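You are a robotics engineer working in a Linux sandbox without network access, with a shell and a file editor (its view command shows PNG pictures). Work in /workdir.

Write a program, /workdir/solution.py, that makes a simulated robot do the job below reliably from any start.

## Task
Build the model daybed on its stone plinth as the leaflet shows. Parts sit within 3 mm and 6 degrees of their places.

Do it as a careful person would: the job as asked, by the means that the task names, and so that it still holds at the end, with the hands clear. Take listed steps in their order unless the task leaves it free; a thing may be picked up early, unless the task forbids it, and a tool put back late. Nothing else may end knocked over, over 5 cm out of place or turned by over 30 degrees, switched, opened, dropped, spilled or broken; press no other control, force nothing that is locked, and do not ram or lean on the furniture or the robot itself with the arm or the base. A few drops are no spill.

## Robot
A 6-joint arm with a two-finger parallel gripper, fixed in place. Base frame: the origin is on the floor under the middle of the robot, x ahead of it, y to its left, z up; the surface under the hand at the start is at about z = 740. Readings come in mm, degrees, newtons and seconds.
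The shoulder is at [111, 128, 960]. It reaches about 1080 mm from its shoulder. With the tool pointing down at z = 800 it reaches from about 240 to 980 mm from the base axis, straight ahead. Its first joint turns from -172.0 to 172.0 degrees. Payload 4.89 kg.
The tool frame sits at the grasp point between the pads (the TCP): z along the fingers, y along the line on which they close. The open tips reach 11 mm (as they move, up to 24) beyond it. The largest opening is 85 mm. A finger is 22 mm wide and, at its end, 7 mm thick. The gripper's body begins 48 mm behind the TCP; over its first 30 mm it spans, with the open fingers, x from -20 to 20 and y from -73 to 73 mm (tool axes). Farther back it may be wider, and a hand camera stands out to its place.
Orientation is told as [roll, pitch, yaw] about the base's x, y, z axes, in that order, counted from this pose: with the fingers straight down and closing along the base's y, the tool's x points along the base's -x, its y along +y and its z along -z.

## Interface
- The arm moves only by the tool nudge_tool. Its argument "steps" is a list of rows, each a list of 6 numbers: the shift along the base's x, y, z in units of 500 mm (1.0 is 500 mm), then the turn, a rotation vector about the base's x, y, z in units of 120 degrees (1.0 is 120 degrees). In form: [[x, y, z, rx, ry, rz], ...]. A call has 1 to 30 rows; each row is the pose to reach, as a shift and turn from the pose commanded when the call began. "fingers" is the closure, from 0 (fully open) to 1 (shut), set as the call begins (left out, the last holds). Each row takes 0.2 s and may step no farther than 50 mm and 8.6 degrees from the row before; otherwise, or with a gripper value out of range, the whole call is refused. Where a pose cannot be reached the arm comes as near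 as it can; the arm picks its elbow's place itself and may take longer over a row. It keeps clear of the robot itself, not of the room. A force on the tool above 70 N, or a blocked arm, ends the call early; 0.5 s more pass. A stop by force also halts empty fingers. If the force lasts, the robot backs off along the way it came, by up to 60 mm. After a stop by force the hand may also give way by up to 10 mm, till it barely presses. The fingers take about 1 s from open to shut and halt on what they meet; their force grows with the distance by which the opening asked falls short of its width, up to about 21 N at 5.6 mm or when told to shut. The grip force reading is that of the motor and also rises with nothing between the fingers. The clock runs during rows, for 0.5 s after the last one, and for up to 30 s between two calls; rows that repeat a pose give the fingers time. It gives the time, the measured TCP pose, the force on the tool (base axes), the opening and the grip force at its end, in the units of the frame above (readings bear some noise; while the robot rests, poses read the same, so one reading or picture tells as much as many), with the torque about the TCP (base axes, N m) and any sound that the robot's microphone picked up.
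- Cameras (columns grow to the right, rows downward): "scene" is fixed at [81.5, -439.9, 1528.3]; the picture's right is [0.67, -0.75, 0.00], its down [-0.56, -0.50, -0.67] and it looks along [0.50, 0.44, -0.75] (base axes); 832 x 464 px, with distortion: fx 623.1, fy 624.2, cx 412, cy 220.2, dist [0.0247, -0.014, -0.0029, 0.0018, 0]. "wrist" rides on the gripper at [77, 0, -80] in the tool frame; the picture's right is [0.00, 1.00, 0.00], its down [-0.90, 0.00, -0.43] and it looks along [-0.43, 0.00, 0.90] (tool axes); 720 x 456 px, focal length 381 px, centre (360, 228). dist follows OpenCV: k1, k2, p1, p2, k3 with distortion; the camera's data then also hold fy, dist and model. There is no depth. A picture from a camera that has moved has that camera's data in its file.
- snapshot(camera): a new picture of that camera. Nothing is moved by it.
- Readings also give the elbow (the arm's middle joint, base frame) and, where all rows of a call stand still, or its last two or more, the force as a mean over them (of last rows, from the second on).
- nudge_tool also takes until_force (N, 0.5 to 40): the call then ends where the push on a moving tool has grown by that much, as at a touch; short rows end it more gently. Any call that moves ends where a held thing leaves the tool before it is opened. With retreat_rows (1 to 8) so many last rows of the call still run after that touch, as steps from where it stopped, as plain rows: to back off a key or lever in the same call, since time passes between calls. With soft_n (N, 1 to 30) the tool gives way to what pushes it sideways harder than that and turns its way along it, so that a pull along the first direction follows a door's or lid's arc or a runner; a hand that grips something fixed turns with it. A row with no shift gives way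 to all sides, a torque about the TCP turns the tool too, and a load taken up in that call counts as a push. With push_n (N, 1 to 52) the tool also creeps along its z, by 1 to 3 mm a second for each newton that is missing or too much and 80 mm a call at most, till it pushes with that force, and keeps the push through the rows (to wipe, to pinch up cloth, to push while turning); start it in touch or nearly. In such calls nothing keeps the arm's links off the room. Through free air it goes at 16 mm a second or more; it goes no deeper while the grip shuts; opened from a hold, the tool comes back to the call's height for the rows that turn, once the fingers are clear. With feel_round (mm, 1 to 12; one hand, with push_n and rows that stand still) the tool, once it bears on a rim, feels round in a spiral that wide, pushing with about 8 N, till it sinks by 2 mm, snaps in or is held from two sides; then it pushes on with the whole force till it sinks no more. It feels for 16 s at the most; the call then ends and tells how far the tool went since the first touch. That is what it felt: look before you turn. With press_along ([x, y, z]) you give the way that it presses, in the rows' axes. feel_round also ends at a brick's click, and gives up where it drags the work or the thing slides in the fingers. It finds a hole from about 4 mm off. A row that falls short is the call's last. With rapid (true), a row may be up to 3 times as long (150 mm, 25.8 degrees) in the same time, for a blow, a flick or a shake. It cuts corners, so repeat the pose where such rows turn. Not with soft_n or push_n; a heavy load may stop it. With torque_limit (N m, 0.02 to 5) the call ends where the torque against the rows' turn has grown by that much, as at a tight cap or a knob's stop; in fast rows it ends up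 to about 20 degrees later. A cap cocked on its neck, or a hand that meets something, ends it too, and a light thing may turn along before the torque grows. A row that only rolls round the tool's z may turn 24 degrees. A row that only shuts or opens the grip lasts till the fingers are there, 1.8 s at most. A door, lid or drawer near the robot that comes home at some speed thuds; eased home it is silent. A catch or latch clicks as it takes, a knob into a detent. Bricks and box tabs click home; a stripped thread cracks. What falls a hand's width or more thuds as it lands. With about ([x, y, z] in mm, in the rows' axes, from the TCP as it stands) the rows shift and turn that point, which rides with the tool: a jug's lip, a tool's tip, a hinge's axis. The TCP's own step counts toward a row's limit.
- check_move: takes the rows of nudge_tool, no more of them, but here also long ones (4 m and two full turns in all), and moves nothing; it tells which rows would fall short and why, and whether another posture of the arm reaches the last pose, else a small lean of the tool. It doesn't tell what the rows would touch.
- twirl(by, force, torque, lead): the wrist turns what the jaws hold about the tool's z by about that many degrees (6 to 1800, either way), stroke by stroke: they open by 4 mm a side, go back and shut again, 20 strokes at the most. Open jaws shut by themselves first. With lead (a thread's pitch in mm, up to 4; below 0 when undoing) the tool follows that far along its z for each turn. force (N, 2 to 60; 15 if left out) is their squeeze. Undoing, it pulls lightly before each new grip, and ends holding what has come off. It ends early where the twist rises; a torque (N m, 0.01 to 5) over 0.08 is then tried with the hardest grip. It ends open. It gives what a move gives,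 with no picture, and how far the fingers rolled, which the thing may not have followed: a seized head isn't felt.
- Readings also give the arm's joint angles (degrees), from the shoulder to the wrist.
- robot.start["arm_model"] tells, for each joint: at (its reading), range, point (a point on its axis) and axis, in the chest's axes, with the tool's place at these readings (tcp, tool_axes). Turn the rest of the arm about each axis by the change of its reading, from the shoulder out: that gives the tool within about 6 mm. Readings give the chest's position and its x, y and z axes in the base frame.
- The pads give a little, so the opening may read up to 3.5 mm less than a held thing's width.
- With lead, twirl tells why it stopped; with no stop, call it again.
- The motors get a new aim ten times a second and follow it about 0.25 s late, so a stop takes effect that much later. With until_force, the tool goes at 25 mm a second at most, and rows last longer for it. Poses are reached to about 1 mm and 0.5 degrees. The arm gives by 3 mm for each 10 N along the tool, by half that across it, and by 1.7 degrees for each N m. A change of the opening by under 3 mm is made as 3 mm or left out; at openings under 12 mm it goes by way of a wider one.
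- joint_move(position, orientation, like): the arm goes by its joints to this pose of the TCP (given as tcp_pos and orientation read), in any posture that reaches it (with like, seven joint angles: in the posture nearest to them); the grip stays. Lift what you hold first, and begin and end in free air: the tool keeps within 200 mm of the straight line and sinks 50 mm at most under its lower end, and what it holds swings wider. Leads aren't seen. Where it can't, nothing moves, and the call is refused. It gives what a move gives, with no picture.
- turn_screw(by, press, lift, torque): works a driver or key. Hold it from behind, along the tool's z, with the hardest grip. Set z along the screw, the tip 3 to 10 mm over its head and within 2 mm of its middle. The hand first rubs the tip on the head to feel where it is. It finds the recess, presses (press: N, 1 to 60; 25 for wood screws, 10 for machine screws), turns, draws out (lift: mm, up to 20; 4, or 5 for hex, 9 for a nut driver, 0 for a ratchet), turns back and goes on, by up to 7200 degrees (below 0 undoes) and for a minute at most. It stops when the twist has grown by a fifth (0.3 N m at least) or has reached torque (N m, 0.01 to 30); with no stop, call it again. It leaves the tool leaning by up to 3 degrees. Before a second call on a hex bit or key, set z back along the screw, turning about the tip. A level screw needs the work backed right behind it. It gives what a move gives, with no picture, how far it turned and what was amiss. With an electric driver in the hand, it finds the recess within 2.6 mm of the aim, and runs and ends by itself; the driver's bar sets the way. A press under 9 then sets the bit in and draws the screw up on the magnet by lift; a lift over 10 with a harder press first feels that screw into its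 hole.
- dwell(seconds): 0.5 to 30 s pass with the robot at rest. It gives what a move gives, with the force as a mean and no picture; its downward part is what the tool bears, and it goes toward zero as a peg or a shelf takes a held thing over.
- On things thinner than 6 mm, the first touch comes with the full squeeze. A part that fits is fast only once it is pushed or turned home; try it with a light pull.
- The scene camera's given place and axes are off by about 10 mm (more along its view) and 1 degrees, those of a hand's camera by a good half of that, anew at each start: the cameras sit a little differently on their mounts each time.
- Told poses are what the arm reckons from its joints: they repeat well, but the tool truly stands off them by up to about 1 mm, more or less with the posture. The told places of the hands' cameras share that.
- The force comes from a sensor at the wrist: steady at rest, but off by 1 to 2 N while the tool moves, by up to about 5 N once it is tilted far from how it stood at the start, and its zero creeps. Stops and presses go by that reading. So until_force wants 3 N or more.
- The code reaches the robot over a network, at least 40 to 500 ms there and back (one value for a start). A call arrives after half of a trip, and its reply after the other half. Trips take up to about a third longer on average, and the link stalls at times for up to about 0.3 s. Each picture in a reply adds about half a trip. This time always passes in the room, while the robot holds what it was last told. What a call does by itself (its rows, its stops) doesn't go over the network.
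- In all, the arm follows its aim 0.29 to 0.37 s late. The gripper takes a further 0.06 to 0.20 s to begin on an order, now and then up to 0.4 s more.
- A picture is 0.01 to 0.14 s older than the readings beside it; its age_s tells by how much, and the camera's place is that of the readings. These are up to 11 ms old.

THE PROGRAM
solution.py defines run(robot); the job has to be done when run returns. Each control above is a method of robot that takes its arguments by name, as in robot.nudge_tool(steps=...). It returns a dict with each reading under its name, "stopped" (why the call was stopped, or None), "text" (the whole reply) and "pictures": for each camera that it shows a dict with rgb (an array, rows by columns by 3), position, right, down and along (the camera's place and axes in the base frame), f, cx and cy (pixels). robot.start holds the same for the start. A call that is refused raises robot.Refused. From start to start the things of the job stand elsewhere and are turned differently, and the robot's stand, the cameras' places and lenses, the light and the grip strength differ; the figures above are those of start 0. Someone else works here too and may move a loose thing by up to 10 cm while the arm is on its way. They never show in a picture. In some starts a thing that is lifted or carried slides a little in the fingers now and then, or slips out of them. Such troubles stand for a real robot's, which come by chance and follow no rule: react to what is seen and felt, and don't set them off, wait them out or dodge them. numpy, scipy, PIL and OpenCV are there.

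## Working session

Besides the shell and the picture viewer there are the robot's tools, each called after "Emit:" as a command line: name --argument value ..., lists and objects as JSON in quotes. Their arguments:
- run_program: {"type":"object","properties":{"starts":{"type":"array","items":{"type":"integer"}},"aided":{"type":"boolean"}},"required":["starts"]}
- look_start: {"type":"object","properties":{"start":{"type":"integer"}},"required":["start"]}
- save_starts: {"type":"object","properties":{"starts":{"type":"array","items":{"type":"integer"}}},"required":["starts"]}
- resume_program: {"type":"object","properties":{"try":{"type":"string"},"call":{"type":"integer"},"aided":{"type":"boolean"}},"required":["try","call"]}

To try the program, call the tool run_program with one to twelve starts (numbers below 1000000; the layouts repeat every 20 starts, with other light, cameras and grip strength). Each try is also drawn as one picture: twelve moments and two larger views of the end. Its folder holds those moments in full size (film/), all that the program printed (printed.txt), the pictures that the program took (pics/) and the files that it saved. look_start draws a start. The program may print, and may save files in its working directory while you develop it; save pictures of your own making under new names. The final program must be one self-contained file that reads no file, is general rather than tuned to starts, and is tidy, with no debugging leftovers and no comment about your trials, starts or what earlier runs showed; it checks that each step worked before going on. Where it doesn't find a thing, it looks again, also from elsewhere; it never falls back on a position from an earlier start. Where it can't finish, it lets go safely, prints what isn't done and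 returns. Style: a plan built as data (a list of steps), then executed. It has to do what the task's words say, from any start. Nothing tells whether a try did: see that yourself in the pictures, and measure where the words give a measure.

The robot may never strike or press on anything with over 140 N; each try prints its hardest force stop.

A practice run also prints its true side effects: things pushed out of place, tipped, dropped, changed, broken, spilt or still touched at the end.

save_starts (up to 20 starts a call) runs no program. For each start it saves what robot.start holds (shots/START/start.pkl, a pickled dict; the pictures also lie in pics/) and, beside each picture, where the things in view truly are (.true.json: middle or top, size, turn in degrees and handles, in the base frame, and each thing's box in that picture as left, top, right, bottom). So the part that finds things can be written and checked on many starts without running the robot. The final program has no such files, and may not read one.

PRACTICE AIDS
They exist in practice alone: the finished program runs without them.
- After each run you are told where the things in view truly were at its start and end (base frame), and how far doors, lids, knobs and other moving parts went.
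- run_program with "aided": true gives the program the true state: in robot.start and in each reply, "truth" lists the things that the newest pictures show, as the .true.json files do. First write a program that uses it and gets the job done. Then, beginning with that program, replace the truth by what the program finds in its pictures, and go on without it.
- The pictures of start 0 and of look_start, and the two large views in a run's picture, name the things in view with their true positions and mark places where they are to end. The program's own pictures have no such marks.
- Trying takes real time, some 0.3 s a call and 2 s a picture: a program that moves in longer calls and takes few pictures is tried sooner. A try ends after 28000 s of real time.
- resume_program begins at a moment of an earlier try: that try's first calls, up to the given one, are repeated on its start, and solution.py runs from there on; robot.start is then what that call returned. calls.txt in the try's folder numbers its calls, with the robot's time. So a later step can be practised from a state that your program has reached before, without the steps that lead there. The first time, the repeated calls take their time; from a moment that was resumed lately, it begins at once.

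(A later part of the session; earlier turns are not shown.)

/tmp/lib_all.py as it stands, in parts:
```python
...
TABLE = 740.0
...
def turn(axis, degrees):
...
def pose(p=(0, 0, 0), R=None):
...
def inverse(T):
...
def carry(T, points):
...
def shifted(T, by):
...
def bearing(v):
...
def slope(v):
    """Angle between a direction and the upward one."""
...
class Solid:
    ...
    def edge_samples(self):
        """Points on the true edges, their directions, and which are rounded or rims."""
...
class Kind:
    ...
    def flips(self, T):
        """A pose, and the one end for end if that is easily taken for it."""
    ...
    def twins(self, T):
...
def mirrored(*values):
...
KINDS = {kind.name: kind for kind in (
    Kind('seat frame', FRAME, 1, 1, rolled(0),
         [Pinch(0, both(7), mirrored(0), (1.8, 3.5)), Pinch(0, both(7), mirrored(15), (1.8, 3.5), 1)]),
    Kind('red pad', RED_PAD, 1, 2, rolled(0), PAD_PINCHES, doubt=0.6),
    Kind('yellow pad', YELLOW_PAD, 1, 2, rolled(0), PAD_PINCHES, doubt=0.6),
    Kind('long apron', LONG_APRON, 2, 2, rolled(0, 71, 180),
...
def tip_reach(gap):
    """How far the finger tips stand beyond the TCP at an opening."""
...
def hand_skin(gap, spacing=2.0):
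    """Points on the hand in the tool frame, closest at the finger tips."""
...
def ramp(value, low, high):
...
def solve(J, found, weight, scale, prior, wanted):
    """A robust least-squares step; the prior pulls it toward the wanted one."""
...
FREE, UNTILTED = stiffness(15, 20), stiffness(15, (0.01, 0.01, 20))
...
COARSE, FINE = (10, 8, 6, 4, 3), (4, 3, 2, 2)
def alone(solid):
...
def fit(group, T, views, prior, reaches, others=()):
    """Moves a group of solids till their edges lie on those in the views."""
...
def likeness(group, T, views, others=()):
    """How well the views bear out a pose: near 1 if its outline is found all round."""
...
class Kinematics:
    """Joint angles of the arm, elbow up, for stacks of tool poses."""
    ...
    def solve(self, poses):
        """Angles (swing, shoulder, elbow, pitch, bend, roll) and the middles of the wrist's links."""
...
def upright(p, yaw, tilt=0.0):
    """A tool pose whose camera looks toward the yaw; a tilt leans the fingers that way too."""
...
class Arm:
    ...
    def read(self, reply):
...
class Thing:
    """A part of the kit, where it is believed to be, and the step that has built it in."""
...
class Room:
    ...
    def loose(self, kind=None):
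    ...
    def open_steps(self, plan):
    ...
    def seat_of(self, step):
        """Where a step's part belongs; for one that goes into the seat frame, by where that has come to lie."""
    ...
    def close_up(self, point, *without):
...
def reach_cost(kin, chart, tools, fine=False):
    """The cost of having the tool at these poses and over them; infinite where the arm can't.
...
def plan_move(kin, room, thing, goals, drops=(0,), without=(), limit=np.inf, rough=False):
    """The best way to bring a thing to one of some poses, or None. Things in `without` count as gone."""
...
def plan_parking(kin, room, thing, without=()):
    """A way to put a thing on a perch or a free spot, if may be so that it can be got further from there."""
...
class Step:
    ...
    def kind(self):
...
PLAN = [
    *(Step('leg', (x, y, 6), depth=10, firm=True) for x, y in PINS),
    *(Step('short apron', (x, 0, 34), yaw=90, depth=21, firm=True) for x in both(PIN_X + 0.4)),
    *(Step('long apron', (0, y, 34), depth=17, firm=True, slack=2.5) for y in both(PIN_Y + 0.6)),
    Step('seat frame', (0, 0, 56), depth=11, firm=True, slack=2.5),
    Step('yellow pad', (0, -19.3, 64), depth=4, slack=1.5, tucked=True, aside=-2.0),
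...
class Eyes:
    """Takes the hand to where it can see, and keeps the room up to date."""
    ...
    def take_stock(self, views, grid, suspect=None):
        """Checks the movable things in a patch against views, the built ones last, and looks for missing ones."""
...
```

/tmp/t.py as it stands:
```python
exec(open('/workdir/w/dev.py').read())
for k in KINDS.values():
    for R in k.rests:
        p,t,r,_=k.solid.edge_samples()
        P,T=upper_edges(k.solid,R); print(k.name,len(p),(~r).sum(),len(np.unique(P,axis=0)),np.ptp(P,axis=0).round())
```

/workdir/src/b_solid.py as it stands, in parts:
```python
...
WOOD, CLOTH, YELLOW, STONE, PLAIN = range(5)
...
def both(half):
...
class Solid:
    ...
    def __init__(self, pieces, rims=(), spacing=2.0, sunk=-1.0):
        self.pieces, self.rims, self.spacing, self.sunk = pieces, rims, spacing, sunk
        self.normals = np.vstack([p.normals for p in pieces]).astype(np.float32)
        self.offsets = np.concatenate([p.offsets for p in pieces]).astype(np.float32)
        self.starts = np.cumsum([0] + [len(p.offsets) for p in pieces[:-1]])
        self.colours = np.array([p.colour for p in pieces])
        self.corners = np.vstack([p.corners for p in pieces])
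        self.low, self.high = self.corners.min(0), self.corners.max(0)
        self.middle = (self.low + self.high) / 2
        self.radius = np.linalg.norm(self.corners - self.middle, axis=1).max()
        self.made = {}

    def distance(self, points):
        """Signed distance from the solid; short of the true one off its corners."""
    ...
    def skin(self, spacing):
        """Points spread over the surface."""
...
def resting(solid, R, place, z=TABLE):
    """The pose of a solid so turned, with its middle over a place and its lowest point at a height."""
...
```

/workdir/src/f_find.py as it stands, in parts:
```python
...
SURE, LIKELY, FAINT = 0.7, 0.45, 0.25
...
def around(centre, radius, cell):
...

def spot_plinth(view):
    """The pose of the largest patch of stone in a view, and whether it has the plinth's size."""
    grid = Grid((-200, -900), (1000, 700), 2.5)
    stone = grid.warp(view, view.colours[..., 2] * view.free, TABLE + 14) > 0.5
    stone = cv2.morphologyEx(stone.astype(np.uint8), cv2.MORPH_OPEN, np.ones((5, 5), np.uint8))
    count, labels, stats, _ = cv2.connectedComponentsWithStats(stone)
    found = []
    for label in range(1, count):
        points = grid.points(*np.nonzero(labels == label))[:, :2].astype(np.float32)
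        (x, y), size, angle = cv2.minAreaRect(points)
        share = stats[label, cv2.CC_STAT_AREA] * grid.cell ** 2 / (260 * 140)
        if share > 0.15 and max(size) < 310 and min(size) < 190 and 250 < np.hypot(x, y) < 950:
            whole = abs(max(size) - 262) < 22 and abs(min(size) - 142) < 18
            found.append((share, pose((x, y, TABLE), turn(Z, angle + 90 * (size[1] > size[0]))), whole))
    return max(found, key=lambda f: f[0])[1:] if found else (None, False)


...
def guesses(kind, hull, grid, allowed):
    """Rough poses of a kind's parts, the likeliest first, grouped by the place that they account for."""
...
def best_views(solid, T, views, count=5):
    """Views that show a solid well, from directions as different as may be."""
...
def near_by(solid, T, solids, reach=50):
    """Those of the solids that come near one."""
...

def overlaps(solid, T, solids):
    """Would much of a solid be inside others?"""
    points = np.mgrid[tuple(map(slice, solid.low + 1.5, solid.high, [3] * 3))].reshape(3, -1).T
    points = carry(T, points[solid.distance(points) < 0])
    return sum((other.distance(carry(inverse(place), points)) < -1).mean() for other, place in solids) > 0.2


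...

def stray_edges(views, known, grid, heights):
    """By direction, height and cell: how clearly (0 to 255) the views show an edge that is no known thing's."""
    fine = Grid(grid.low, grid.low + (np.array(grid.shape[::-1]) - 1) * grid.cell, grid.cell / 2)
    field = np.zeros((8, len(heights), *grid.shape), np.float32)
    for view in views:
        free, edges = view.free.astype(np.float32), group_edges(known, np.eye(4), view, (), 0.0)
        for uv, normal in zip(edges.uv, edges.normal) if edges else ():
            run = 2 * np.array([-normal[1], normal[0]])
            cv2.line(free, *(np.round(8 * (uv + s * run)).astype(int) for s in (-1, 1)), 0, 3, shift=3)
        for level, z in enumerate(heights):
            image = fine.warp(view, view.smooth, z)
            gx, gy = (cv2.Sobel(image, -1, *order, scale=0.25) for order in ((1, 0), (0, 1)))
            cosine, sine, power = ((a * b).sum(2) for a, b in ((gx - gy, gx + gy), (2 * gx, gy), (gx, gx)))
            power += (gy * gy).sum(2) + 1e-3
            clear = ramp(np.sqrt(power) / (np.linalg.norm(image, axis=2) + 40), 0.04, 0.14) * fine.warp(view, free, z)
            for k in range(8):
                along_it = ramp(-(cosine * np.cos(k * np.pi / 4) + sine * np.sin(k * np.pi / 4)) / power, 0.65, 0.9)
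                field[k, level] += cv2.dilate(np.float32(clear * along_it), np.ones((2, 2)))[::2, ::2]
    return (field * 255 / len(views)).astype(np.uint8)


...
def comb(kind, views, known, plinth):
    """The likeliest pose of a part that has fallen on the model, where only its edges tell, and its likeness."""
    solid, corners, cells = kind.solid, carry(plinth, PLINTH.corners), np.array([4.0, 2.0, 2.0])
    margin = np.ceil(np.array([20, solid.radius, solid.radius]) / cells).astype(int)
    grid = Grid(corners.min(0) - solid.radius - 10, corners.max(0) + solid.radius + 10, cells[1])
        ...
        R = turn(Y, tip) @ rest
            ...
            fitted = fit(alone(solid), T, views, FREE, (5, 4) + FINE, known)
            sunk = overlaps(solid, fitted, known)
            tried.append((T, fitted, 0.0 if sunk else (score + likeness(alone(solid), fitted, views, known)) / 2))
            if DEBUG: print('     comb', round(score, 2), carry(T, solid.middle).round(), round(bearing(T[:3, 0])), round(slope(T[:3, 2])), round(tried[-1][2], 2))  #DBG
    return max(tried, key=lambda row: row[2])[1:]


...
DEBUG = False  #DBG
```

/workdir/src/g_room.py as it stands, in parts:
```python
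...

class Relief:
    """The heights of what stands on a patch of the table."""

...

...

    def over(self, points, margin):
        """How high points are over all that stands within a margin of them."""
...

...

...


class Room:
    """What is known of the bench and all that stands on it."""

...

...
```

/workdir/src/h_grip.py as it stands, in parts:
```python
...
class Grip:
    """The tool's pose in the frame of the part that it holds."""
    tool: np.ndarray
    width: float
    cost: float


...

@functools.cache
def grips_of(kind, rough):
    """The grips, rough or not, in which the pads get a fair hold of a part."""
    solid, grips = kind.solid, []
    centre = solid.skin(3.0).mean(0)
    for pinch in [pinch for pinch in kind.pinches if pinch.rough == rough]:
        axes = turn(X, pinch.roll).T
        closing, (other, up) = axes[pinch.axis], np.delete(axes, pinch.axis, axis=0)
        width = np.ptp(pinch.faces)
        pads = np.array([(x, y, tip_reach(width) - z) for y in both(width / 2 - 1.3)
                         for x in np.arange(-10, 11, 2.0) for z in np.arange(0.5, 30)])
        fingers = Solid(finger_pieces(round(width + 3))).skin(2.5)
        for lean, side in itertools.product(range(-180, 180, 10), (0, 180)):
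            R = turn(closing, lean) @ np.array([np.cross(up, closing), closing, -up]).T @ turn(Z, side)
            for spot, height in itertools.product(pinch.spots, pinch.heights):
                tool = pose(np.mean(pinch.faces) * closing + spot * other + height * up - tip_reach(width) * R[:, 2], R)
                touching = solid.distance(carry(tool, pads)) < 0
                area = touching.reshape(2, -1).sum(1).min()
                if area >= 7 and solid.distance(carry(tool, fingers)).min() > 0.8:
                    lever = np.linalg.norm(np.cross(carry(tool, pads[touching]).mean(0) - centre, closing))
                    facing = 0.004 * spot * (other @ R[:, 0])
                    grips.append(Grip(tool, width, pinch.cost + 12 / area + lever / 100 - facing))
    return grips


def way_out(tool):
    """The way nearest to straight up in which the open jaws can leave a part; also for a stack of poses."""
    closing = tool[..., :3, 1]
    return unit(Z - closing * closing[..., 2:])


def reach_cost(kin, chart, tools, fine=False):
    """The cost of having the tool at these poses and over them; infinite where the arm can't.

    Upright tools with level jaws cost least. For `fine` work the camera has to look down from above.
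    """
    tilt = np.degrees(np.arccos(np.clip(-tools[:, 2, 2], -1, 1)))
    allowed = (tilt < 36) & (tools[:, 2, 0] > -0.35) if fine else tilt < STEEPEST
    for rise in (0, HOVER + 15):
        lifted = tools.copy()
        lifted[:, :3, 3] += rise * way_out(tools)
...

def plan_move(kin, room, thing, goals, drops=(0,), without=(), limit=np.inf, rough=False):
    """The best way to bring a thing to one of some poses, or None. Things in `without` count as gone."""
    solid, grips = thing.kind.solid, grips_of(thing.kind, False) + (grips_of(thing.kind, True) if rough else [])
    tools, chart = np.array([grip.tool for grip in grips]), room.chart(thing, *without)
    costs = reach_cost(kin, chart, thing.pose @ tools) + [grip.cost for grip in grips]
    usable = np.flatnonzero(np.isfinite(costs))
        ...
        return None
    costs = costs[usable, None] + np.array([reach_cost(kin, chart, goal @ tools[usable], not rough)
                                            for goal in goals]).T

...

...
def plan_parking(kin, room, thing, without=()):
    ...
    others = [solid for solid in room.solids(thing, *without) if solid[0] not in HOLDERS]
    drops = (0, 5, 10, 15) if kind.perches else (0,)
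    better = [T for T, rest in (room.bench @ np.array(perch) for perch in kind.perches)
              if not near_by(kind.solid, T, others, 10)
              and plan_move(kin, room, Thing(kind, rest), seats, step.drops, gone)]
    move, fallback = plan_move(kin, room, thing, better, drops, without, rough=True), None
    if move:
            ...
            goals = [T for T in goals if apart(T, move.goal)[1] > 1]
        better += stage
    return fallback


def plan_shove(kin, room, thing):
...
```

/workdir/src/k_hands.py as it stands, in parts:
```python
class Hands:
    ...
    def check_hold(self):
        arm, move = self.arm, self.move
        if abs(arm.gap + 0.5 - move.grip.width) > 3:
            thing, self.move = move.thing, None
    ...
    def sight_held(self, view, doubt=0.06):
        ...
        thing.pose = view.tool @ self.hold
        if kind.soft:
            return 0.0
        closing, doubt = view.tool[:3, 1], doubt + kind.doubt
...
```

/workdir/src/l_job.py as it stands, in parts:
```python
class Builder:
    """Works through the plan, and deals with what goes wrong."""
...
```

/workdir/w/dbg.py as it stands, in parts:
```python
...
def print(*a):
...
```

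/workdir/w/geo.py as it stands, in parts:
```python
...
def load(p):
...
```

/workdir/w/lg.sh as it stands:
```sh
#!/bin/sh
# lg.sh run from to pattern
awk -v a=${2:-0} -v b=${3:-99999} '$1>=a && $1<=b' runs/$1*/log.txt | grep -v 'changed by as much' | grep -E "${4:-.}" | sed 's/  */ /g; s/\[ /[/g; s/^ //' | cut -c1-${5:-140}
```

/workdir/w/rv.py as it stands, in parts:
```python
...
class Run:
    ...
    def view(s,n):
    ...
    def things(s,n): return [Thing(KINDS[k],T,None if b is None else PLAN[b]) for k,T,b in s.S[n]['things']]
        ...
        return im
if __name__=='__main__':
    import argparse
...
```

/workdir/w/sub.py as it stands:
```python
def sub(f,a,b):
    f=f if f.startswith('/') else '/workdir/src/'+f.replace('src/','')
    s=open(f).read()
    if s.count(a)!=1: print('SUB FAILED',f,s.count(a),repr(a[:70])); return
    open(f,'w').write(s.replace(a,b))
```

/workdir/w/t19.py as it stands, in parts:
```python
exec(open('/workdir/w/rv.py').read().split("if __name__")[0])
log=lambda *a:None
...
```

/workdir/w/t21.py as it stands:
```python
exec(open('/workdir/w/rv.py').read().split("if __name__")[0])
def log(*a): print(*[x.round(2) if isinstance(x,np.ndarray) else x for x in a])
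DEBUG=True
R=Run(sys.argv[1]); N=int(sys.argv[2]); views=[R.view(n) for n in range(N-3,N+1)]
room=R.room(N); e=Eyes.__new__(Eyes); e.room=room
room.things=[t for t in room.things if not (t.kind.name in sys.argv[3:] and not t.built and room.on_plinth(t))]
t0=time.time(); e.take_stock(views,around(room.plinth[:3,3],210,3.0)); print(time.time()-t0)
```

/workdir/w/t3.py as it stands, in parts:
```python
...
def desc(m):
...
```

```bash
cd /workdir && w/lg.sh 020_start21 640 800 '.' 150 | head -50; echo; w/lg.sh 020_start22 740 900 '.' 150 | head -60
```

```text
642.2 #117 model [0.09 -0.05 -0.11] 0.12 0.70
642.2 #117 miss [0.58 0.66 0.34]
644.7 #117 in short -0.38 force [-0.3 -0.2 1. ] at [-0.45 0.56 -0.29 -0.05 -0.36 -0.23]
648.1 #118 model [0.12 0.27 -0.12] 0.27 0.71
648.1 #118 inspect [-0.69 -0. -0.16 0.34 0.06 -0.44] 0.36 0.50
648.1 #118 STEP low table (0 0 76) from [506. -115. 752.] cost 0.3 w46 tip[0, 0, 12] tilt 0/0 gaps 64/58 drop 0.0
655.5 #119 confirm [0.32 -0.2 -0.53] 0.01 0.87
661.7 #119 took short -0.04 error [0.34 -0.01 -0.04] gap 46.10 force [-0.76 -0.76 0.15]
663.5 #120 held [-0.88 0.11 0.28 -0.14 0.24 0.22] 0.56 0.82 0.82
668.0 #121 held [-0. 0. 0.01 -0. 0.02 0. ] 0.66 0.65 0.66
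668.0 #121 model [0.4 -0.14 0.07] 0.04 0.60
668.0 #121 miss [0.26 0.76 0.68]
671.5 #122 held [0. 0. 0. -0. 0.03 0. ] 0.60 0.60 0.60
671.5 #122 model [0.08 0.04 0.11] 0.03 0.49
671.5 #122 miss [0.59 0.39 0.38]
674.3 #122 in short -0.93 force [-0.6 -0.6 0.9] at [-0.88 -0.53 -0.93 -0.23 -0.07 0.02]
677.9 #123 model [-0.04 -0.12 -0. ] 0.02 0.70
677.9 #123 inspect [-0.66 -0.69 -1.24 -0.44 -0.26 0.03] 0.15 0.72
677.9 #123 STEP cushion (-50 0 76) from [791. -194. 747.] cost 0.1 w36 tip[0, 0, 3] tilt 0/0 gaps 54/48 drop 0.0
684.8 #124 confirm [-0.24 -0.13 -0.11] 0.91 0.56
690.6 #124 took short 0.15 error [0.34 -0.18 0.25] gap 35.20 force [-0.78 -0.38 0.38]
697.2 #126 model [-0.09 0.48 -0.13] 0.01 1.05
697.2 #126 miss [0.03 0.3 0.77]
700.1 #127 model [0.09 -0.1 0.11] 0.00 1.07
700.1 #127 miss [0.79 0.35 0.23]
702.2 #127 in short -0.40 force [-0.4 -0.7 0.7] at [0.88 0.39 -0.4 -0.18 -0.31 -0.03]
705.6 #128 model [-0.32 -0.06 -0.14] 0.01 1.00
705.6 #128 inspect [0.64 0.96 0.25 0.07 -0.01 -0.71] 0.18 0.43
721.2 #132 model [0.08 -0.12 -0.11] 0.00 0.90
721.2 #132 check cushion [611.67 -27.1 746.65] [0.34 -0.21 -0.78 -0. 0. -1.9 ] 0.66
721.2 #132 check low table [595.19 139.51 826.49] [0.26 -0.72 0.5 0. 0. -0.37] 0.54
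721.2 #132 seated 0.33 [-0.4 -1.41 -0.74 -0.44 -0.25 -0.34]
721.2 #132 check bolster [518.52 102.61 822.98] [-1.06 0.05 -0.01 -0. 0. 0.19] 0.63
721.2 #132 seated 0.42 [-1.06 0.05 -0.01 -0. 0. 0.19]
721.2 #132 check bolster [673.31 177.6 822.98] [0.41 -0.01 -0.14 0. -0. 0.02] 0.69
721.2 #132 seated 0.67 [0.41 -0.01 -0.14 0. -0. 0.02]
721.2 #132 check cushion [640.91 161.91 822.38] [1.95 0.94 -1.58 0. -0. 0.43] 0.67
721.2 #132 seated 0.39 [1.95 0.94 -1.58 0. -0. 0.43]
721.2 #132 missing []
721.2 #132 STEP cushion (-50 0 76) from [643. 163. 821.] cost 0.1 w36 tip[0, 0, 3] tilt 0/0 gaps 54/48 drop 0.0
725.7 #133 confirm [-0.31 0.41 0.13] 2.25 0.43
731.5 #133 took short 0.46 error [0.12 0.12 0.46] gap 36.00 force [-0.78 -0.46 0.37]
735.0 #135 model [0.2 0.09 0.15] 0.02 1.07
735.0 #135 miss [0.09 0.25 0.23]
737.6 #136 model [0.03 0.07 -0.1 ] 0.01 1.07
737.6 #136 miss [0.29 0.42 0.35]
739.7 #136 in short -2.20 force [-0.8 -0.5 1.4] at [-0.23 -0.44 -2.2 0.14 -0.04 -0.13]
743.3 #137 model [-0.18 -0.03 0.02] 0.00 0.99
743.3 #137 inspect [-1.79 0.94 0.63 -0.07 0.07 0.48] 0.09 0.43
759.0 #141 model [-0.09 -0.12 0.01] 0.03 0.91

744.8 #153 pressed 0.89 [-0.8 0.4 5.8]
746.4 #154 model [0.2 0.21 0.1 ] 0.07 0.65
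746.4 #154 inspect [-0.03 -0.07 0.07 -0.07 -0.05 0.17] 0.45 0.46
746.4 #154 STEP armrest (-106 -5 58) from [555. -65. 760.] cost 2.5 w8 tip[0, 0, 30] tilt 0/0 gaps 26/20 drop 5.5
753.6 #155 confirm [0.2 0.04 -0.03] 0.02 0.92
758.8 #155 took short 0.15 error [0.01 0.12 0.15] gap 8.00 force [0.3 0.45 0.46]
760.4 #156 held [-0.56 0.28 1.59 -0.49 -0.21 -0.13] 0.64 0.83 0.83
765.3 #157 held [0. 0.02 1. -0. 0.12 0. ] 0.82 0.89 0.95
766.8 #158 model [0.29 0.58 -0.18] 0.02 0.80
766.8 #158 miss [0.08 0.6 0.18]
770.0 #159 model [0.09 0.04 0.09] 0.02 0.73
770.0 #159 miss [0.04 0.53 0.35]
772.2 #159 in short 0.31 force [0. 0.7 0.1] at [0.48 0.09 0.31 -0.03 -0.11 0.01]
780.4 #159 pressed 0.07 [0.2 0.9 0.4]
782.0 #160 model [-0.13 -0.19 -0.11] 0.02 0.67
782.0 #160 inspect [-0.25 -0.44 0.13 -0.42 0.06 -0.41] 0.40 0.47
782.0 #160 STEP armrest (106 -5 58) from [555. -110. 760.] cost 2.7 w8 tip[0, 0, 30] tilt 4/0 gaps 26/20 drop 5.5
786.3 #161 confirm [-0.27 -0.07 -0.02] 0.06 0.88
791.4 #161 took short -0.30 error [0.77 -0.41 -0.2 ] gap 8.00 force [-0.2 0.65 0.95]
793.1 #162 held [-0.78 0.13 2.78 -0.26 -2.64 -0.41] 0.59 0.73 0.73
795.4 #163 held [-0. -0.01 2.12 0. -4.34 -0.01] 0.58 0.68 0.73
797.0 #164 model [-0.57 0.27 -0.25] 0.12 0.80
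797.0 #164 miss [0.61 0.14 0.78]
800.2 #165 model [0.07 -0.04 -0.19] 0.03 0.82
800.2 #165 miss [0.65 0.47 0.82]
802.3 #166 model [-0.13 -0.02 -0.04] 0.05 0.87
802.3 #166 miss [0.14 0.31 0.47]
804.8 #166 in short 3.58 force [-0.1 0.8 1.8] at [-0.24 0.17 3.59 -0.14 0.18 0.01]
807.5 #167 model [0.04 -0.02 0.1 ] 0.04 0.85
807.5 #167 miss [0.2 0.59 0.62]
809.4 #168 model [0.06 0.09 -0.1 ] 0.05 0.85
809.4 #168 miss [0.05 0.94 0.31]
811.5 #169 model [-0.12 -0.1 -0.05] 0.00 0.87
811.5 #169 miss [0.09 0.15 0.46]
814.1 #169 in short 3.64 force [-0.3 0.7 1.2] at [0.48 -0.06 3.63 -0.43 -0.23 0.04]
816.8 #170 held [-0.29 0.26 1.63 -0.46 2.98 -0.23] 0.67 0.81 0.81
818.4 #171 model [0.07 -0.1 -0.07] 0.06 0.83
818.4 #171 miss [0.23 0.5 0.15]
821.5 #172 model [0.07 0.31 0.11] 0.08 0.80
821.5 #172 miss [0.07 0.73 0.35]
823.6 #173 model [-0.13 -0.1 0.07] 0.08 0.78
823.6 #173 miss [0.25 0.42 0.59]
826.9 #173 in short 0.55 force [0.9 1. 0. ] at [-0.45 0.29 0.55 0.21 0.09 0.09]
834.9 #173 pressed -0.07 [0.3 0.6 0.9]
836.6 #174 model [-0.2 -0.36 -0.12] 0.00 0.64
836.6 #174 inspect [-4.01 -4.79 -0.02 -0.16 -0.06 0.22] 0.39 0.47
851.3 #178 model [0.07 0.2 0.01] 0.02 0.72
851.3 #178 check low table [576.62 190.74 827.07] [-1.11 -0.36 0. 0. -0. 0.07] 0.53
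851.3 #178 seated 0.39 [-1.11 -0.36 0. 0. -0. 0.07]
851.3 #178 check armrest [575.01 84.68 814.97] [-4.96 0.19 -23.78 9.28 -0.21 0.12] 0.66
851.3 #178 seated 0.51 [-4.96 0.19 -23.78 9.28 -0.21 0.12]
851.3 #178 check bolster [579.32 104.78 822.31] [-0.37 0.5 0.59 0. 0. 0.23] 0.71
851.3 #178 seated 0.60 [-0.37 0.5 0.59 0. 0. 0.23]
851.3 #178 check bolster [573.92 276.7 822.34] [-0.12 -0.44 0.72 0. 0. -0.03] 0.61
851.3 #178 seated 0.59 [-0.12 -0.44 0.72 0. 0. -0.03]
851.3 #178 check cushion [578.19 140.77 821.71] [-0.87 0.7 -0.36 0. -0. -0.16] 0.72
851.3 #178 seated 0.49 [-0.87 0.7 -0.36 0. -0. -0.16]
851.3 #178 check cushion [575.05 240.72 821.73] [-0.71 1.45 -0.44 0. -0. -0.67] 0.69
851.3 #178 seated 0.42 [-0.71 1.45 -0.44 0. -0. -0.67]
851.3 #178 missing []
```

```bash
cd /workdir && w/lg.sh 020_start21 760 860 'STEP|took|lost|found|check back|held|PRINT' 150 | head -20; python3 w/rv.py 020_start21 149 152 153 154 -c 100 0 620 330
```

```text
769.5 #142 took short 0.31 error [-0.25 -0.39 0.61] gap 35.20 force [-0.76 -0.6 0.78]
781.2 #146 STEP cushion (50 0 76) from [612. -27. 747.] cost 0.1 w36 tip[0, 0, 3] tilt 0/0 gaps 54/48 drop 0.0
790.5 #147 took short 0.31 error [0.42 -0.1 0.41] gap 35.50 force [-0.78 -0.91 0.18]
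820.7 #155 STEP cushion (50 0 76) from [552. 120. 821.] cost 0.1 w36 tip[0, 0, 3] tilt 0/0 gaps 54/48 drop 0.0
832.6 #156 took short -0.43 error [-0.32 -0.21 -0.23] gap 35.20 force [-0.67 -0.94 0.83]
```

View /workdir/w/a.png

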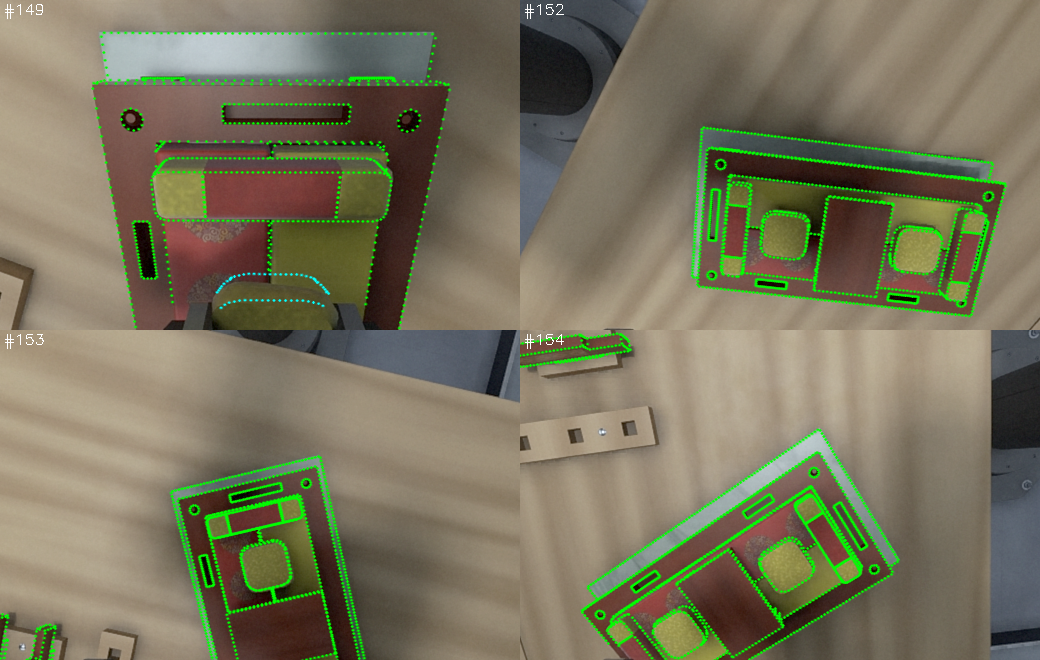

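```bash
cd /workdir && w/lg.sh 020_start21 835 930 'STEP|took|lost|found|check back|held|PRINT|inspect|sound' 150 | head -20; python3 w/rv.py 020_start21 162 163 164 165 166 167 -w 3
```

```text
844.8 #160 inspect [-0.71 0.83 -0.13 0.24 -0. -0.09] 0.31 0.44
860.8 #164 STEP backrest (0 47 58) from [956. 183. 764.] cost 1.6 w8 tip[-45, 0, 29] tilt 10/10 gaps 26/20 drop 0.0
877.5 #165 took short 0.08 error [0.5 0.1 0.1] gap 8.00 force [-0.95 -0.46 -0.14]
879.4 #165 !stopped stopped in row 4: the held thing left the tool; the commanded pose is now the measured one
879.4 #165 !lost backrest [955.42 182.97 824.31] goal [616.33 97.83 797.5 ] gap 0.00
881.1 #165 PRINT Trying again: the backrest is not in the fingers
894.1 #169 found backrest [947.81 178.42 743.58] 90 tilt 21 0.59
894.1 #169 STEP backrest (0 47 58) None
894.1 #169 PRINT Trying again: there is no way to take the backrest
908.6 #173 check backrest [947.81 178.42 743.58] [-0.24 0.03 0.19 -0. -0. 0.04] 0.55
908.6 #173 STEP backrest (0 47 58) None
908.6 #173 PRINT Trying again: there is no way to take the backrest
919.4 #177 check backrest [947.57 178.44 743.78] [-0.07 0.03 -0.02 -0. -0. -0.01] 0.54
919.4 #177 STEP backrest (0 47 58) None
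919.4 #177 PRINT Trying again: there is no way to take the backrest
929.9 #181 check backrest [947.5 178.47 743.75] [0.94 -0.04 0.03 0.17 -1.15 0.09] 0.55
929.9 #181 STEP backrest (0 47 58) None
929.9 #181 PRINT Trying again: there is no way to take the backrest
```

View /workdir/w/a.png

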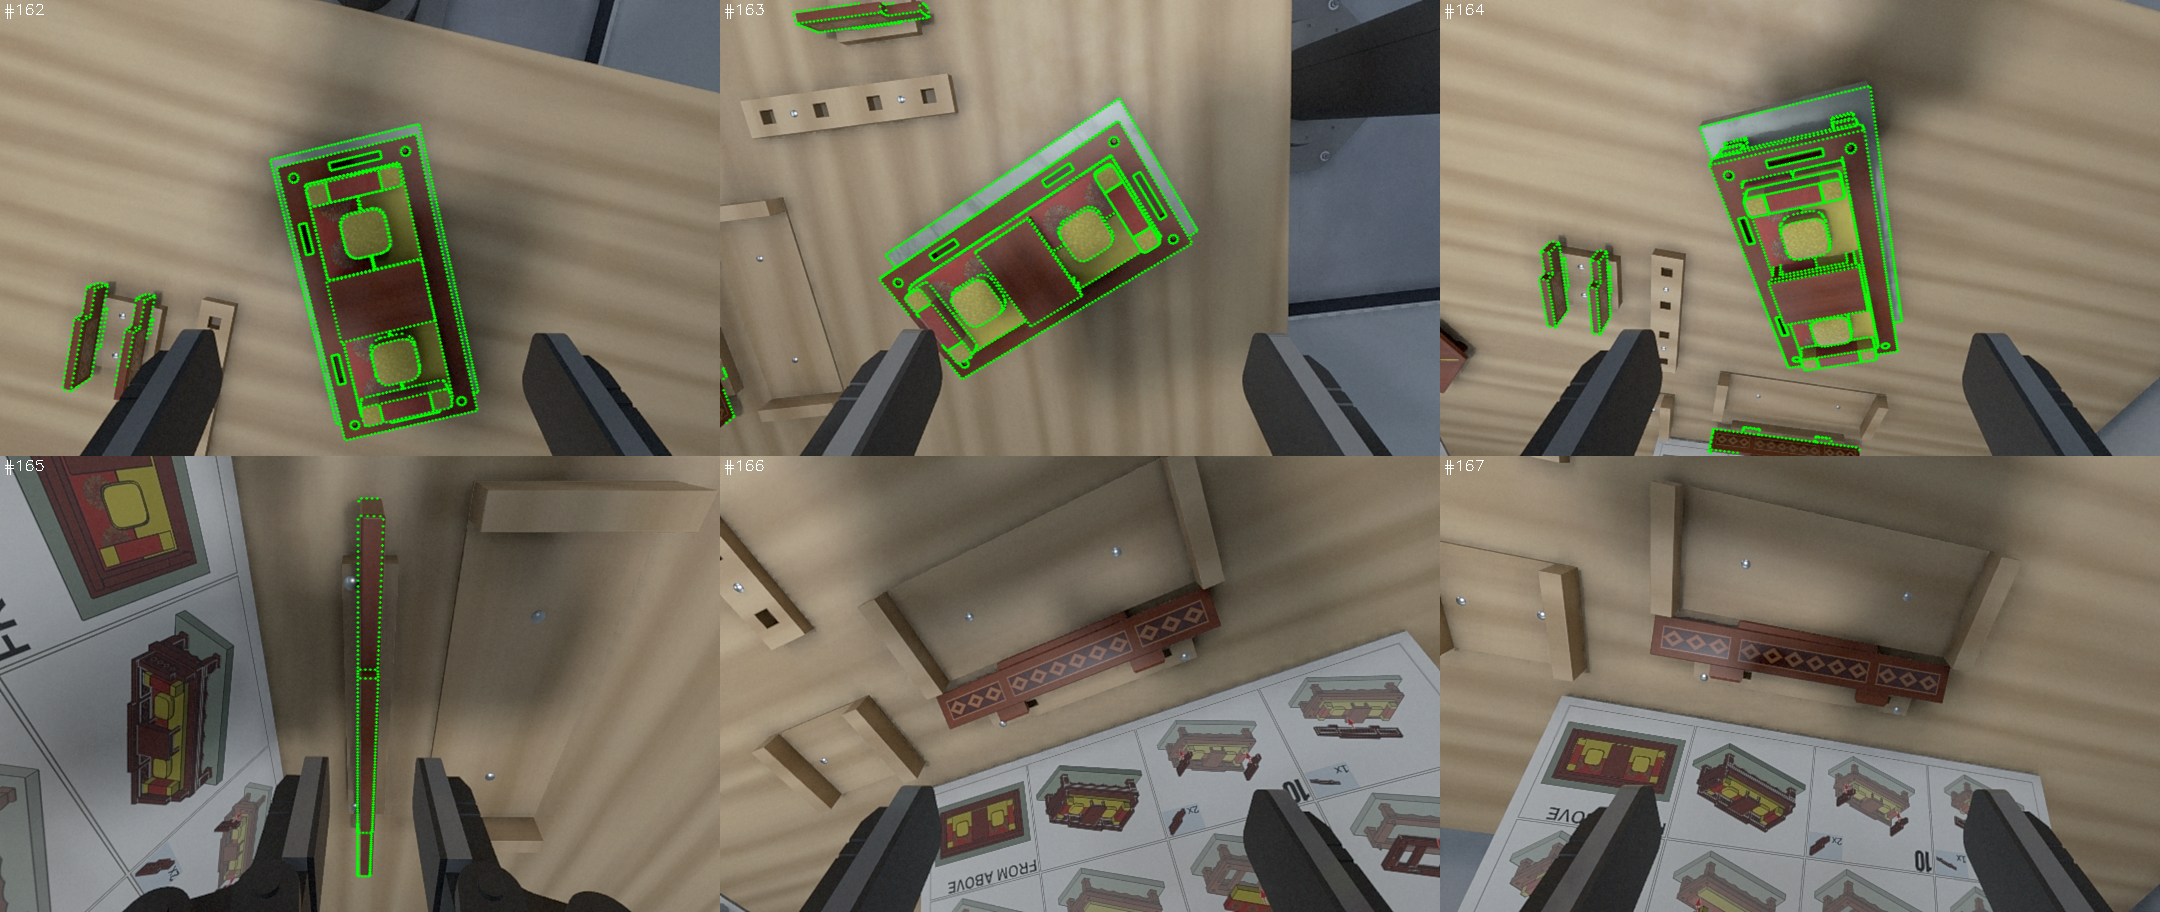

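```bash
cd /workdir && cat > /tmp/e.py <<'E'
exec(open('/workdir/w/sub.py').read())
s=open('/workdir/src/f_find.py').read()
a=s.index('def overlaps'); b=s.index('def stray_edges(')
s=s[:a]+'''@functools.cache
def filling(solid):
    """Points spread through a solid."""
    points = np.mgrid[tuple(map(slice, solid.low + 1.5, solid.high, [3] * 3))].reshape(3, -1).T
    points = points[solid.distance(points) < 0]
    return points[np.random.default_rng(0).permutation(len(points))[:400]]


def overlap(solid, T, solids):
    """The share of a solid that would be inside others."""
    points = carry(T, filling(solid))
    return sum((other.distance(carry(inverse(place), points)) < -1).mean() for other, place in solids)


def oddness(solid, T, solids):
    """What counts against a pose: that it is sunk in the table or in other things, or hangs in the air."""
    points = carry(T, solid.skin(4.0))
    over_table = points[:, 2].min() - TABLE
    gap = min([over_table] + [other.distance(carry(inverse(place), points)).min() for other, place in solids])
    return 0.4 * ramp(-over_table, 2.5, 8) + 0.4 * ramp(overlap(solid, T, solids), 0.15, 0.3) + 0.15 * ramp(gap, 3, 8)


def tumbles(kind, T, solids):
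    """Poses in which a part lies on what is under it, about where a pose has it, rolled round its length."""
    solid, place = kind.solid, carry(T, kind.solid.middle)
    relief = Relief(around(place, solid.radius + 10, 2.0), solids)
    lying = turn(Y, 90 * solid.lengthwise[2])
    for flipped, roll in itertools.product(kind.flips(T), range(0, 360, 20)):
        lain = resting(solid, turn(Z, bearing(flipped[:3, :3] @ solid.lengthwise)) @ turn(X, roll) @ lying, place)
        yield shifted(lain, -np.percentile(relief.over(carry(lain, solid.skin(4.0)), 0), 2) * Z)


def pin_down(kind, poses, views, solids, thorough=False):
    """The best of some rough poses after fitting, and its likeness. Its tilt is kept if that will do."""
    solid, tilting = kind.solid, 0.15 if kind.soft else 0.04
    views, others = best_views(solid, poses[0], views), near_by(solid, poses[0], solids)
    if len(views) < 2:
        return poses[0], 0.0

    def rated(T, prior, reaches, handicap=0.0):
        T = fit(alone(solid), T, views, prior, reaches, others)
        return T, likeness(alone(solid), T, views, others) - handicap - oddness(solid, T, others)

    def likeliest(starts):
        return sorted((rated(T, UNTILTED, COARSE) for T in starts), key=rating, reverse=True)

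    kept = likeliest(poses)
    tried = [rated(kept[0][0], UNTILTED, (2, 2)), rated(poses[0], FREE, FINE, tilting)]
    if tried[0][1] > 0.12:
        tried += [rated(T, FREE, (8, 6) + FINE, tilting) for T, _ in kept[:3]]
    best, middle = max(tried, key=rating), pose(solid.middle)
    if thorough and 0.05 < best[1] < SURE:
        kept = likeliest([T @ pose(by * solid.lengthwise) for T, _ in kept[:4] for by in both(9)]
                         + list(tumbles(kind, best[0], others)))
        best = max(best, rated(kept[0][0], UNTILTED, FINE),
                   *(rated(T, FREE, (8, 6) + FINE, tilting) for T, _ in kept[:6]), key=rating)
        for axis, angle in itertools.product(np.eye(3), both(22)):
            if FAINT < best[1] < SURE:
                T = best[0] @ middle @ pose(R=turn(axis, angle)) @ inverse(middle)
                best = max(best, rated(T, FREE, COARSE + FINE, tilting), key=rating)
    if solid.radius > 90 and FAINT < best[1] < 0.9:
        best = max(best, *(rated(best[0] @ pose(by * solid.lengthwise), UNTILTED, (6,) + FINE, 0.02)
                           for by in mirrored(8, 16, 24)), key=rating)
    return best


def search(kind, count, hull, grid, allowed, solids):
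    """Up to so many parts of a kind, as poses with their likeness."""
    found, groups = [], guesses(kind, hull, grid, allowed)[:count + 3]
    clear = 0.55 if kind.soft else SURE
    for poses in groups:
        found.append(pin_down(kind, poses, hull.views, solids))
        if DEBUG: print('   ', kind.name, len(poses), carry(found[-1][0], kind.solid.middle).round(), round(slope(found[-1][0][:3, 2])), round(found[-1][1], 2))  #DBG
        if sum(score > SURE for _, score in found) >= count:
            break
    for index in sorted(range(len(found)), key=lambda i: -found[i][1])[:count + 1]:
        if found[index][1] < clear and sum(score > clear for _, score in found) < count:
            found[index] = pin_down(kind, [found[index][0], *groups[index]], hull.views, solids, True)
            if DEBUG: print('     thorough', carry(found[index][0], kind.solid.middle).round(), round(slope(found[index][0][:3, 2])), round(found[index][1], 2))  #DBG
    chosen = []
    for T, score in sorted(found, key=rating, reverse=True):
        taken = [(kind.solid, other) for other, _ in chosen] + [s for s in solids if s[0].colours[0] != PLAIN]
        if score > LIKELY and overlap(kind.solid, T, taken) < 0.2:
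            chosen.append((T, score))
    return chosen[:count]


'''+s[b:]
s=s.replace("""            sunk = overlaps(solid, fitted, known)
            tried.append((T, fitted, 0.0 if sunk else (score + likeness(alone(solid), fitted, views, known)) / 2))
""","""            score = (score + likeness(alone(solid), fitted, views, known)) / 2 - oddness(solid, fitted, known)
            tried.append((T, fitted, score))
""")
# Relief moves here
g=open('/workdir/src/g_room.py').read()
a=g.index('class Relief'); b=g.index('class Room')
rel=g[a:b]; open('/workdir/src/g_room.py','w').write(g[:a]+g[b:])
s=s.replace("def spot_plinth(view):",rel+"def spot_plinth(view):")
open('/workdir/src/f_find.py','w').write(s)
sub('b_solid.py',"        self.made = {}\n","        self.lengthwise = np.eye(3)[np.argmax(self.high - self.low)]\n        self.made = {}\n")
E
python3 /tmp/e.py; python3 w/t21.py 020_start21 169 | grep -E "back|thor|comb|^[0-9]"; python3 w/t21.py 020_start22 178 | grep -E "arm|seated|^[0-9]" | head -5
```

```text
  missing ['backrest']
0.5590388774871826
    seated 0.40344444017151554 [-1.04 -0.16  0.02  0.   -0.    0.09]
    seated 0.5411715420379325 [-0.28  0.7   0.61  0.    0.    0.24]
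    seated 0.5638057189557718 [-0.07 -0.24  0.73  0.    0.    0.01]
    seated 0.4582678172843458 [-0.78  0.9  -0.35  0.   -0.   -0.16]
    seated 0.4094312613701093 [-0.65  1.65 -0.43  0.   -0.   -0.65]
```

```bash
cd /workdir && cat > w/t21.py <<'E'
# t21.py RUN N [kinds to forget]: take_stock on the last four views
exec(open('/workdir/w/rv.py').read().split("if __name__")[0])
def log(*a): print(*[x.round(2) if isinstance(x,(np.ndarray,np.floating)) else x for x in a])
DEBUG=True
R=Run(sys.argv[1]); N=int(sys.argv[2]); views=[R.view(n) for n in range(N-3,N+1)]
room=R.room(N); e=Eyes.__new__(Eyes); e.room=room
A=sum(np.eye(3)-np.outer(v.place[:3,2],v.place[:3,2]) for v in views); c=np.linalg.solve(A,sum((np.eye(3)-np.outer(v.place[:3,2],v.place[:3,2]))@v.place[:3,3] for v in views))
room.things=[t for t in room.things if not (t.kind.name in sys.argv[3:] and not t.built and np.linalg.norm(t.middle-c)<120)]
sus=min([t for t in room.things if t.built],key=lambda t:np.linalg.norm((t.middle-c)[:2]),default=None)
t0=time.time(); e.take_stock(views,around(c,210,3.0),sus); print(round(time.time()-t0,1),'s')
pickle.dump([(t.kind.name,t.pose,PLAN.index(t.built) if t.built else None) for t in room.things],open('/tmp/things.pkl','wb'))
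E
python3 w/t21.py 020_start21 169 | grep -E "back|thor|comb|^[0-9]"; python3 w/t21.py 020_start22 178 | grep -A1 -E "arm|^[0-9]" | head -8
```

```text
    backrest 6 [927. 178. 749.] 90 0.31
     thorough [936. 178. 752.] 120 0.86
  found backrest [935.62 178.4  752.41] 90 tilt 120 0.86
4.5 s
  check armrest [574.91  84.48 814.95] [ -0.8   -6.87  -1.38  -3.4   17.94 177.51] 0.49
    seated 0.51 [ -0.8   -6.87  -1.38  -3.4   17.94 177.51]
--
1.6 s
```

```bash
cd /workdir && python3 w/t21.py 020_start21 169 >/dev/null; cat > w/t22.py <<'E'
# t22.py RUN N kind: plan for the things of /tmp/things.pkl (after t21) 
exec(open('/workdir/w/rv.py').read().split("if __name__")[0])
exec(open('/workdir/w/t3.py').read().split("if __name__")[0].split('\n',1)[1])
log=lambda *a:None
R=Run(sys.argv[1]); room=R.room(int(sys.argv[2])); st=int(R.dir.split('start')[-1])%20
kin=Kinematics(pickle.load(open(f'/workdir/shots/{st}/start.pkl','rb')))
if len(sys.argv)<5: room.things=[Thing(KINDS[k],T,None if i is None else PLAN[i]) for k,T,i in pickle.load(open('/tmp/things.pkl','rb'))]
k=KINDS[sys.argv[3]]; step=[s for s in room.open_steps(PLAN) if s.kind is k][0]
b=Builder.__new__(Builder); b.room=room; b.arm=type('A',(),{'kin':kin})
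for th in room.loose(k):
  print('thing',carry(inverse(room.bench),th.middle).round(1),(inverse(room.bench)@th.pose)[:3,:3].round(2).tolist())
  for i in range(4):
    goals=k.twins(room.seat_of(step)); m=plan_move(kin,room,th,goals,step.drops)
    if m: print('move',desc(m)); break
    m=plan_parking(kin,room,th)
    if not m: print('none'); break
    print('park',desc(m),round(slope(m.goal[:3,2])),carry(inverse(room.bench),m.goal[:3,3]).round())
    th.pose=m.goal
    for T,rest in (room.bench@np.array(p) for p in k.perches):
        if np.allclose(T,m.goal): th.pose=rest
E
python3 w/t22.py 020_start21 169 backrest
```

```text
thing [  4.6 -18.8  12.7] [[-1.0, -0.0, 0.0], [-0.01, 0.5, -0.87], [-0.0, -0.87, -0.5]]
none
```

```bash
cd /workdir && cat > /tmp/e.py <<'E'
exec(open('/workdir/w/sub.py').read())
sub('h_grip.py','''    """The tool's pose in the frame of the part that it holds."""
    tool: np.ndarray
    width: float
    cost: float
''','''    """The tool's pose in the frame of the part that it holds. In an `edgy` grip the part may swing round."""
    tool: np.ndarray
    width: float
    cost: float
    edgy: bool = False

    def holds(self, gap):
        return gap > 4 if self.edgy else abs(gap + 0.5 - self.width) < 3
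''')
sub('h_grip.py','''def way_out(tool):''','''def edgy_grips(thing):
    """Grips with level jaws on whatever edges a part offers as it lies, where friction will hold them."""
    solid, grips = thing.kind.solid, []
    points = carry(thing.pose, np.vstack([solid.skin(2.0), solid.edge_samples()[0]]))
    ahead = bearing(thing.pose[:3, :3] @ solid.lengthwise)
    for yaw, lean in itertools.product(range(0, 360, 45 if solid.radius < 45 else 90), mirrored(0, 20, 40)):
        R = upright(np.zeros(3), ahead + yaw, lean)[:3, :3]
        local = points @ R
        for x in np.arange(local[:, 0].min(), local[:, 0].max(), 9):
            strip = local[np.abs(local[:, 0] - x) < 11]
            for tip in np.arange(strip[:, 2].min() + 4, min(strip[:, 2].max() + 4, strip[:, 2].min() + 36), 2):
                held = strip[strip[:, 2] < tip]
                low, high = held[:, 1].min(), held[:, 1].max()
                inner = held[(held[:, 2] < tip - 1.5) & (np.abs(held[:, 0] - x) < 9.5)]
                a, b = (inner[np.abs(inner[:, 1] - side) < 0.4][:, ::2] for side in (low, high))
                if len(a) and len(b) and 5 < high - low < 76:
                    askew = np.degrees(np.arctan2(np.linalg.norm(a[:, None] - b, axis=2).min(), high - low))
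                    tool = pose(R @ (x, (low + high) / 2, tip - tip_reach(high - low)), R)
                    cost = askew / 15 + abs(x - local[:, 0].mean()) / 30 + 2 / (tip - max(a[:, 1].min(), b[:, 1].min()))
                    grips += [Grip(inverse(thing.pose) @ tool, high - low, cost, True)] * int(askew < 28)
    return grips


def way_out(tool):''')
sub('h_grip.py','''def plan_move(kin, room, thing, goals, drops=(0,), without=(), limit=np.inf, rough=False):
    """The best way to bring a thing to one of some poses, or None. Things in `without` count as gone."""
    solid, grips = thing.kind.solid, grips_of(thing.kind, False) + (grips_of(thing.kind, True) if rough else [])
    tools, chart = np.array([grip.tool for grip in grips]), room.chart(thing, *without)
''','''def plan_move(kin, room, thing, goals, drops=(0,), without=(), limit=np.inf, rough=None):
    """The best way to bring a thing to one of some poses, or None. Things in `without` count as gone.

    If it need not be done finely, the `rough` grips that may be used as well are given.
    """
    solid, grips = thing.kind.solid, grips_of(thing.kind, False) + (rough or [])
    tools, chart = np.array([grip.tool for grip in grips]), room.chart(thing, *without)
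''')
s=open('/workdir/src/h_grip.py').read()
s=s.replace("goal @ tools[usable], not rough)","goal @ tools[usable], rough is None)").replace("rough=True)","rough=rough)")
s=s.replace("""    drops = (0, 5, 10, 15) if kind.perches else (0,)
""","""    drops, rough = (0, 5, 10, 15) if kind.perches else (0,), grips_of(kind, True)
""").replace("""        better += stage
    return fallback
""","""        better += stage
    goals = [resting(kind.solid, turn(Z, yaw) @ thing.pose[:3, :3], spot) for spot in spots for yaw in range(0, 360, 45)]
    return fallback or plan_move(kin, room, thing, goals, (0, 5, 10), without, rough=rough + edgy_grips(thing))
""")
open('/workdir/src/h_grip.py','w').write(s)
sub('k_hands.py',"if abs(arm.gap + 0.5 - move.grip.width) > 3:","if not move.grip.holds(arm.gap):")
sub('k_hands.py',"        if kind.soft:\n            return 0.0","        if kind.soft or grip.edgy:\n            return 0.0")
E
python3 /tmp/e.py; grep -n "rough" src/h_grip.py | cut -c1-150; time python3 w/t22.py 020_start21 169 backrest
```

```text
33:def grips_of(kind, rough):
34:    """The grips, rough or not, in which the pads get a fair hold of a part."""
37:    for pinch in [pinch for pinch in kind.pinches if pinch.rough == rough]:
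125:def plan_move(kin, room, thing, goals, drops=(0,), without=(), limit=np.inf, rough=None):
128:    If it need not be done finely, the `rough` grips that may be used as well are given.
130:    solid, grips = thing.kind.solid, grips_of(thing.kind, False) + (rough or [])
136:    costs = costs[usable, None] + np.array([reach_cost(kin, chart, goal @ tools[usable], rough is None)
171:    drops, rough = (0, 5, 10, 15) if kind.perches else (0,), grips_of(kind, True)
175:    move, fallback = plan_move(kin, room, thing, better, drops, without, rough=rough), None
180:        while move := plan_move(kin, room, thing, goals, drops, without, rough=rough):
183:                    or plan_move(kin, room, parked, better, drops, gone, rough=rough)):
188:    return fallback or plan_move(kin, room, thing, goals, (0, 5, 10), without, rough=rough + edgy_grips(thing))
thing [  4.6 -18.8  12.7] [[-1.0, -0.0, 0.0], [-0.01, 0.5, -0.87], [-0.0, -0.87, -0.5]]
none
real	0m7.513s
user	0m11.135s
sys	0m0.331s
```

```bash
cd /workdir && cat w/t22.py > /tmp/t.py; cat >> /tmp/t.py <<'E'
G=edgy_grips(th); print(len(G)); relief=room.close_up(th.middle,th); chart=room.chart(th)
c=reach_cost(kin,chart,th.pose@np.array([g.tool for g in G])); print(np.isfinite(c).sum()); res=[]
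for g,cc in zip(G,c):
    tool=th.pose@g.tool; tip=carry(inverse(room.bench),carry(tool,tip_reach(g.width)*Z))
    res.append((*[float(relief.over(carry(tool,hand_skin(round(g.width+e))),1.2).min().round(1)) for e in (0,7)],tip.round().tolist(),round(g.width,1),round(slope(-tool[:3,2])),round(float(cc),1)))
for r in sorted(res,key=lambda r:-min(r[:2]))[:6]: print(r)
print(carry(inverse(room.bench)@th.pose,k.solid.corners)[:,1:].round().tolist()[::2])
E
python3 /tmp/t.py 020_start21 169 backrest
```

```text
thing [  4.6 -18.8  12.7] [[-1.0, -0.0, 0.0], [-0.01, 0.5, -0.87], [-0.0, -0.87, -0.5]]
none
1292
907
(2.7, 3.1, [59.0, -9.0, 19.0], np.float64(21.3), 20, inf)
(-4.3, -3.7, [-81.0, -21.0, 9.0], np.float64(29.1), 20, inf)
(-4.5, -3.7, [81.0, -20.0, 9.0], np.float64(29.1), 20, 0.7)
(-5.5, -4.8, [-79.0, -21.0, 9.0], np.float64(29.1), 20, inf)
(-5.6, -4.9, [-87.0, -21.0, 6.0], np.float64(29.1), 0, inf)
(-5.6, -4.9, [-78.0, -21.0, 6.0], np.float64(29.1), 0, inf)
[[-9.0, 22.0], [-5.0, 16.0], [-11.0, 22.0], [-7.0, 16.0], [-35.0, 8.0], [-31.0, 1.0], [-35.0, 8.0], [-31.0, 1.0], [0.0, 25.0], [2.0, 23.0], [-2.0, 25.0], [1.0, 21.0], [-9.0, 21.0], [-7.0, 17.0], [-0.0, 25.0], [1.0, 23.0], [-2.0, 25.0], [0.0, 21.0], [-9.0, 21.0], [-7.0, 17.0]]
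```

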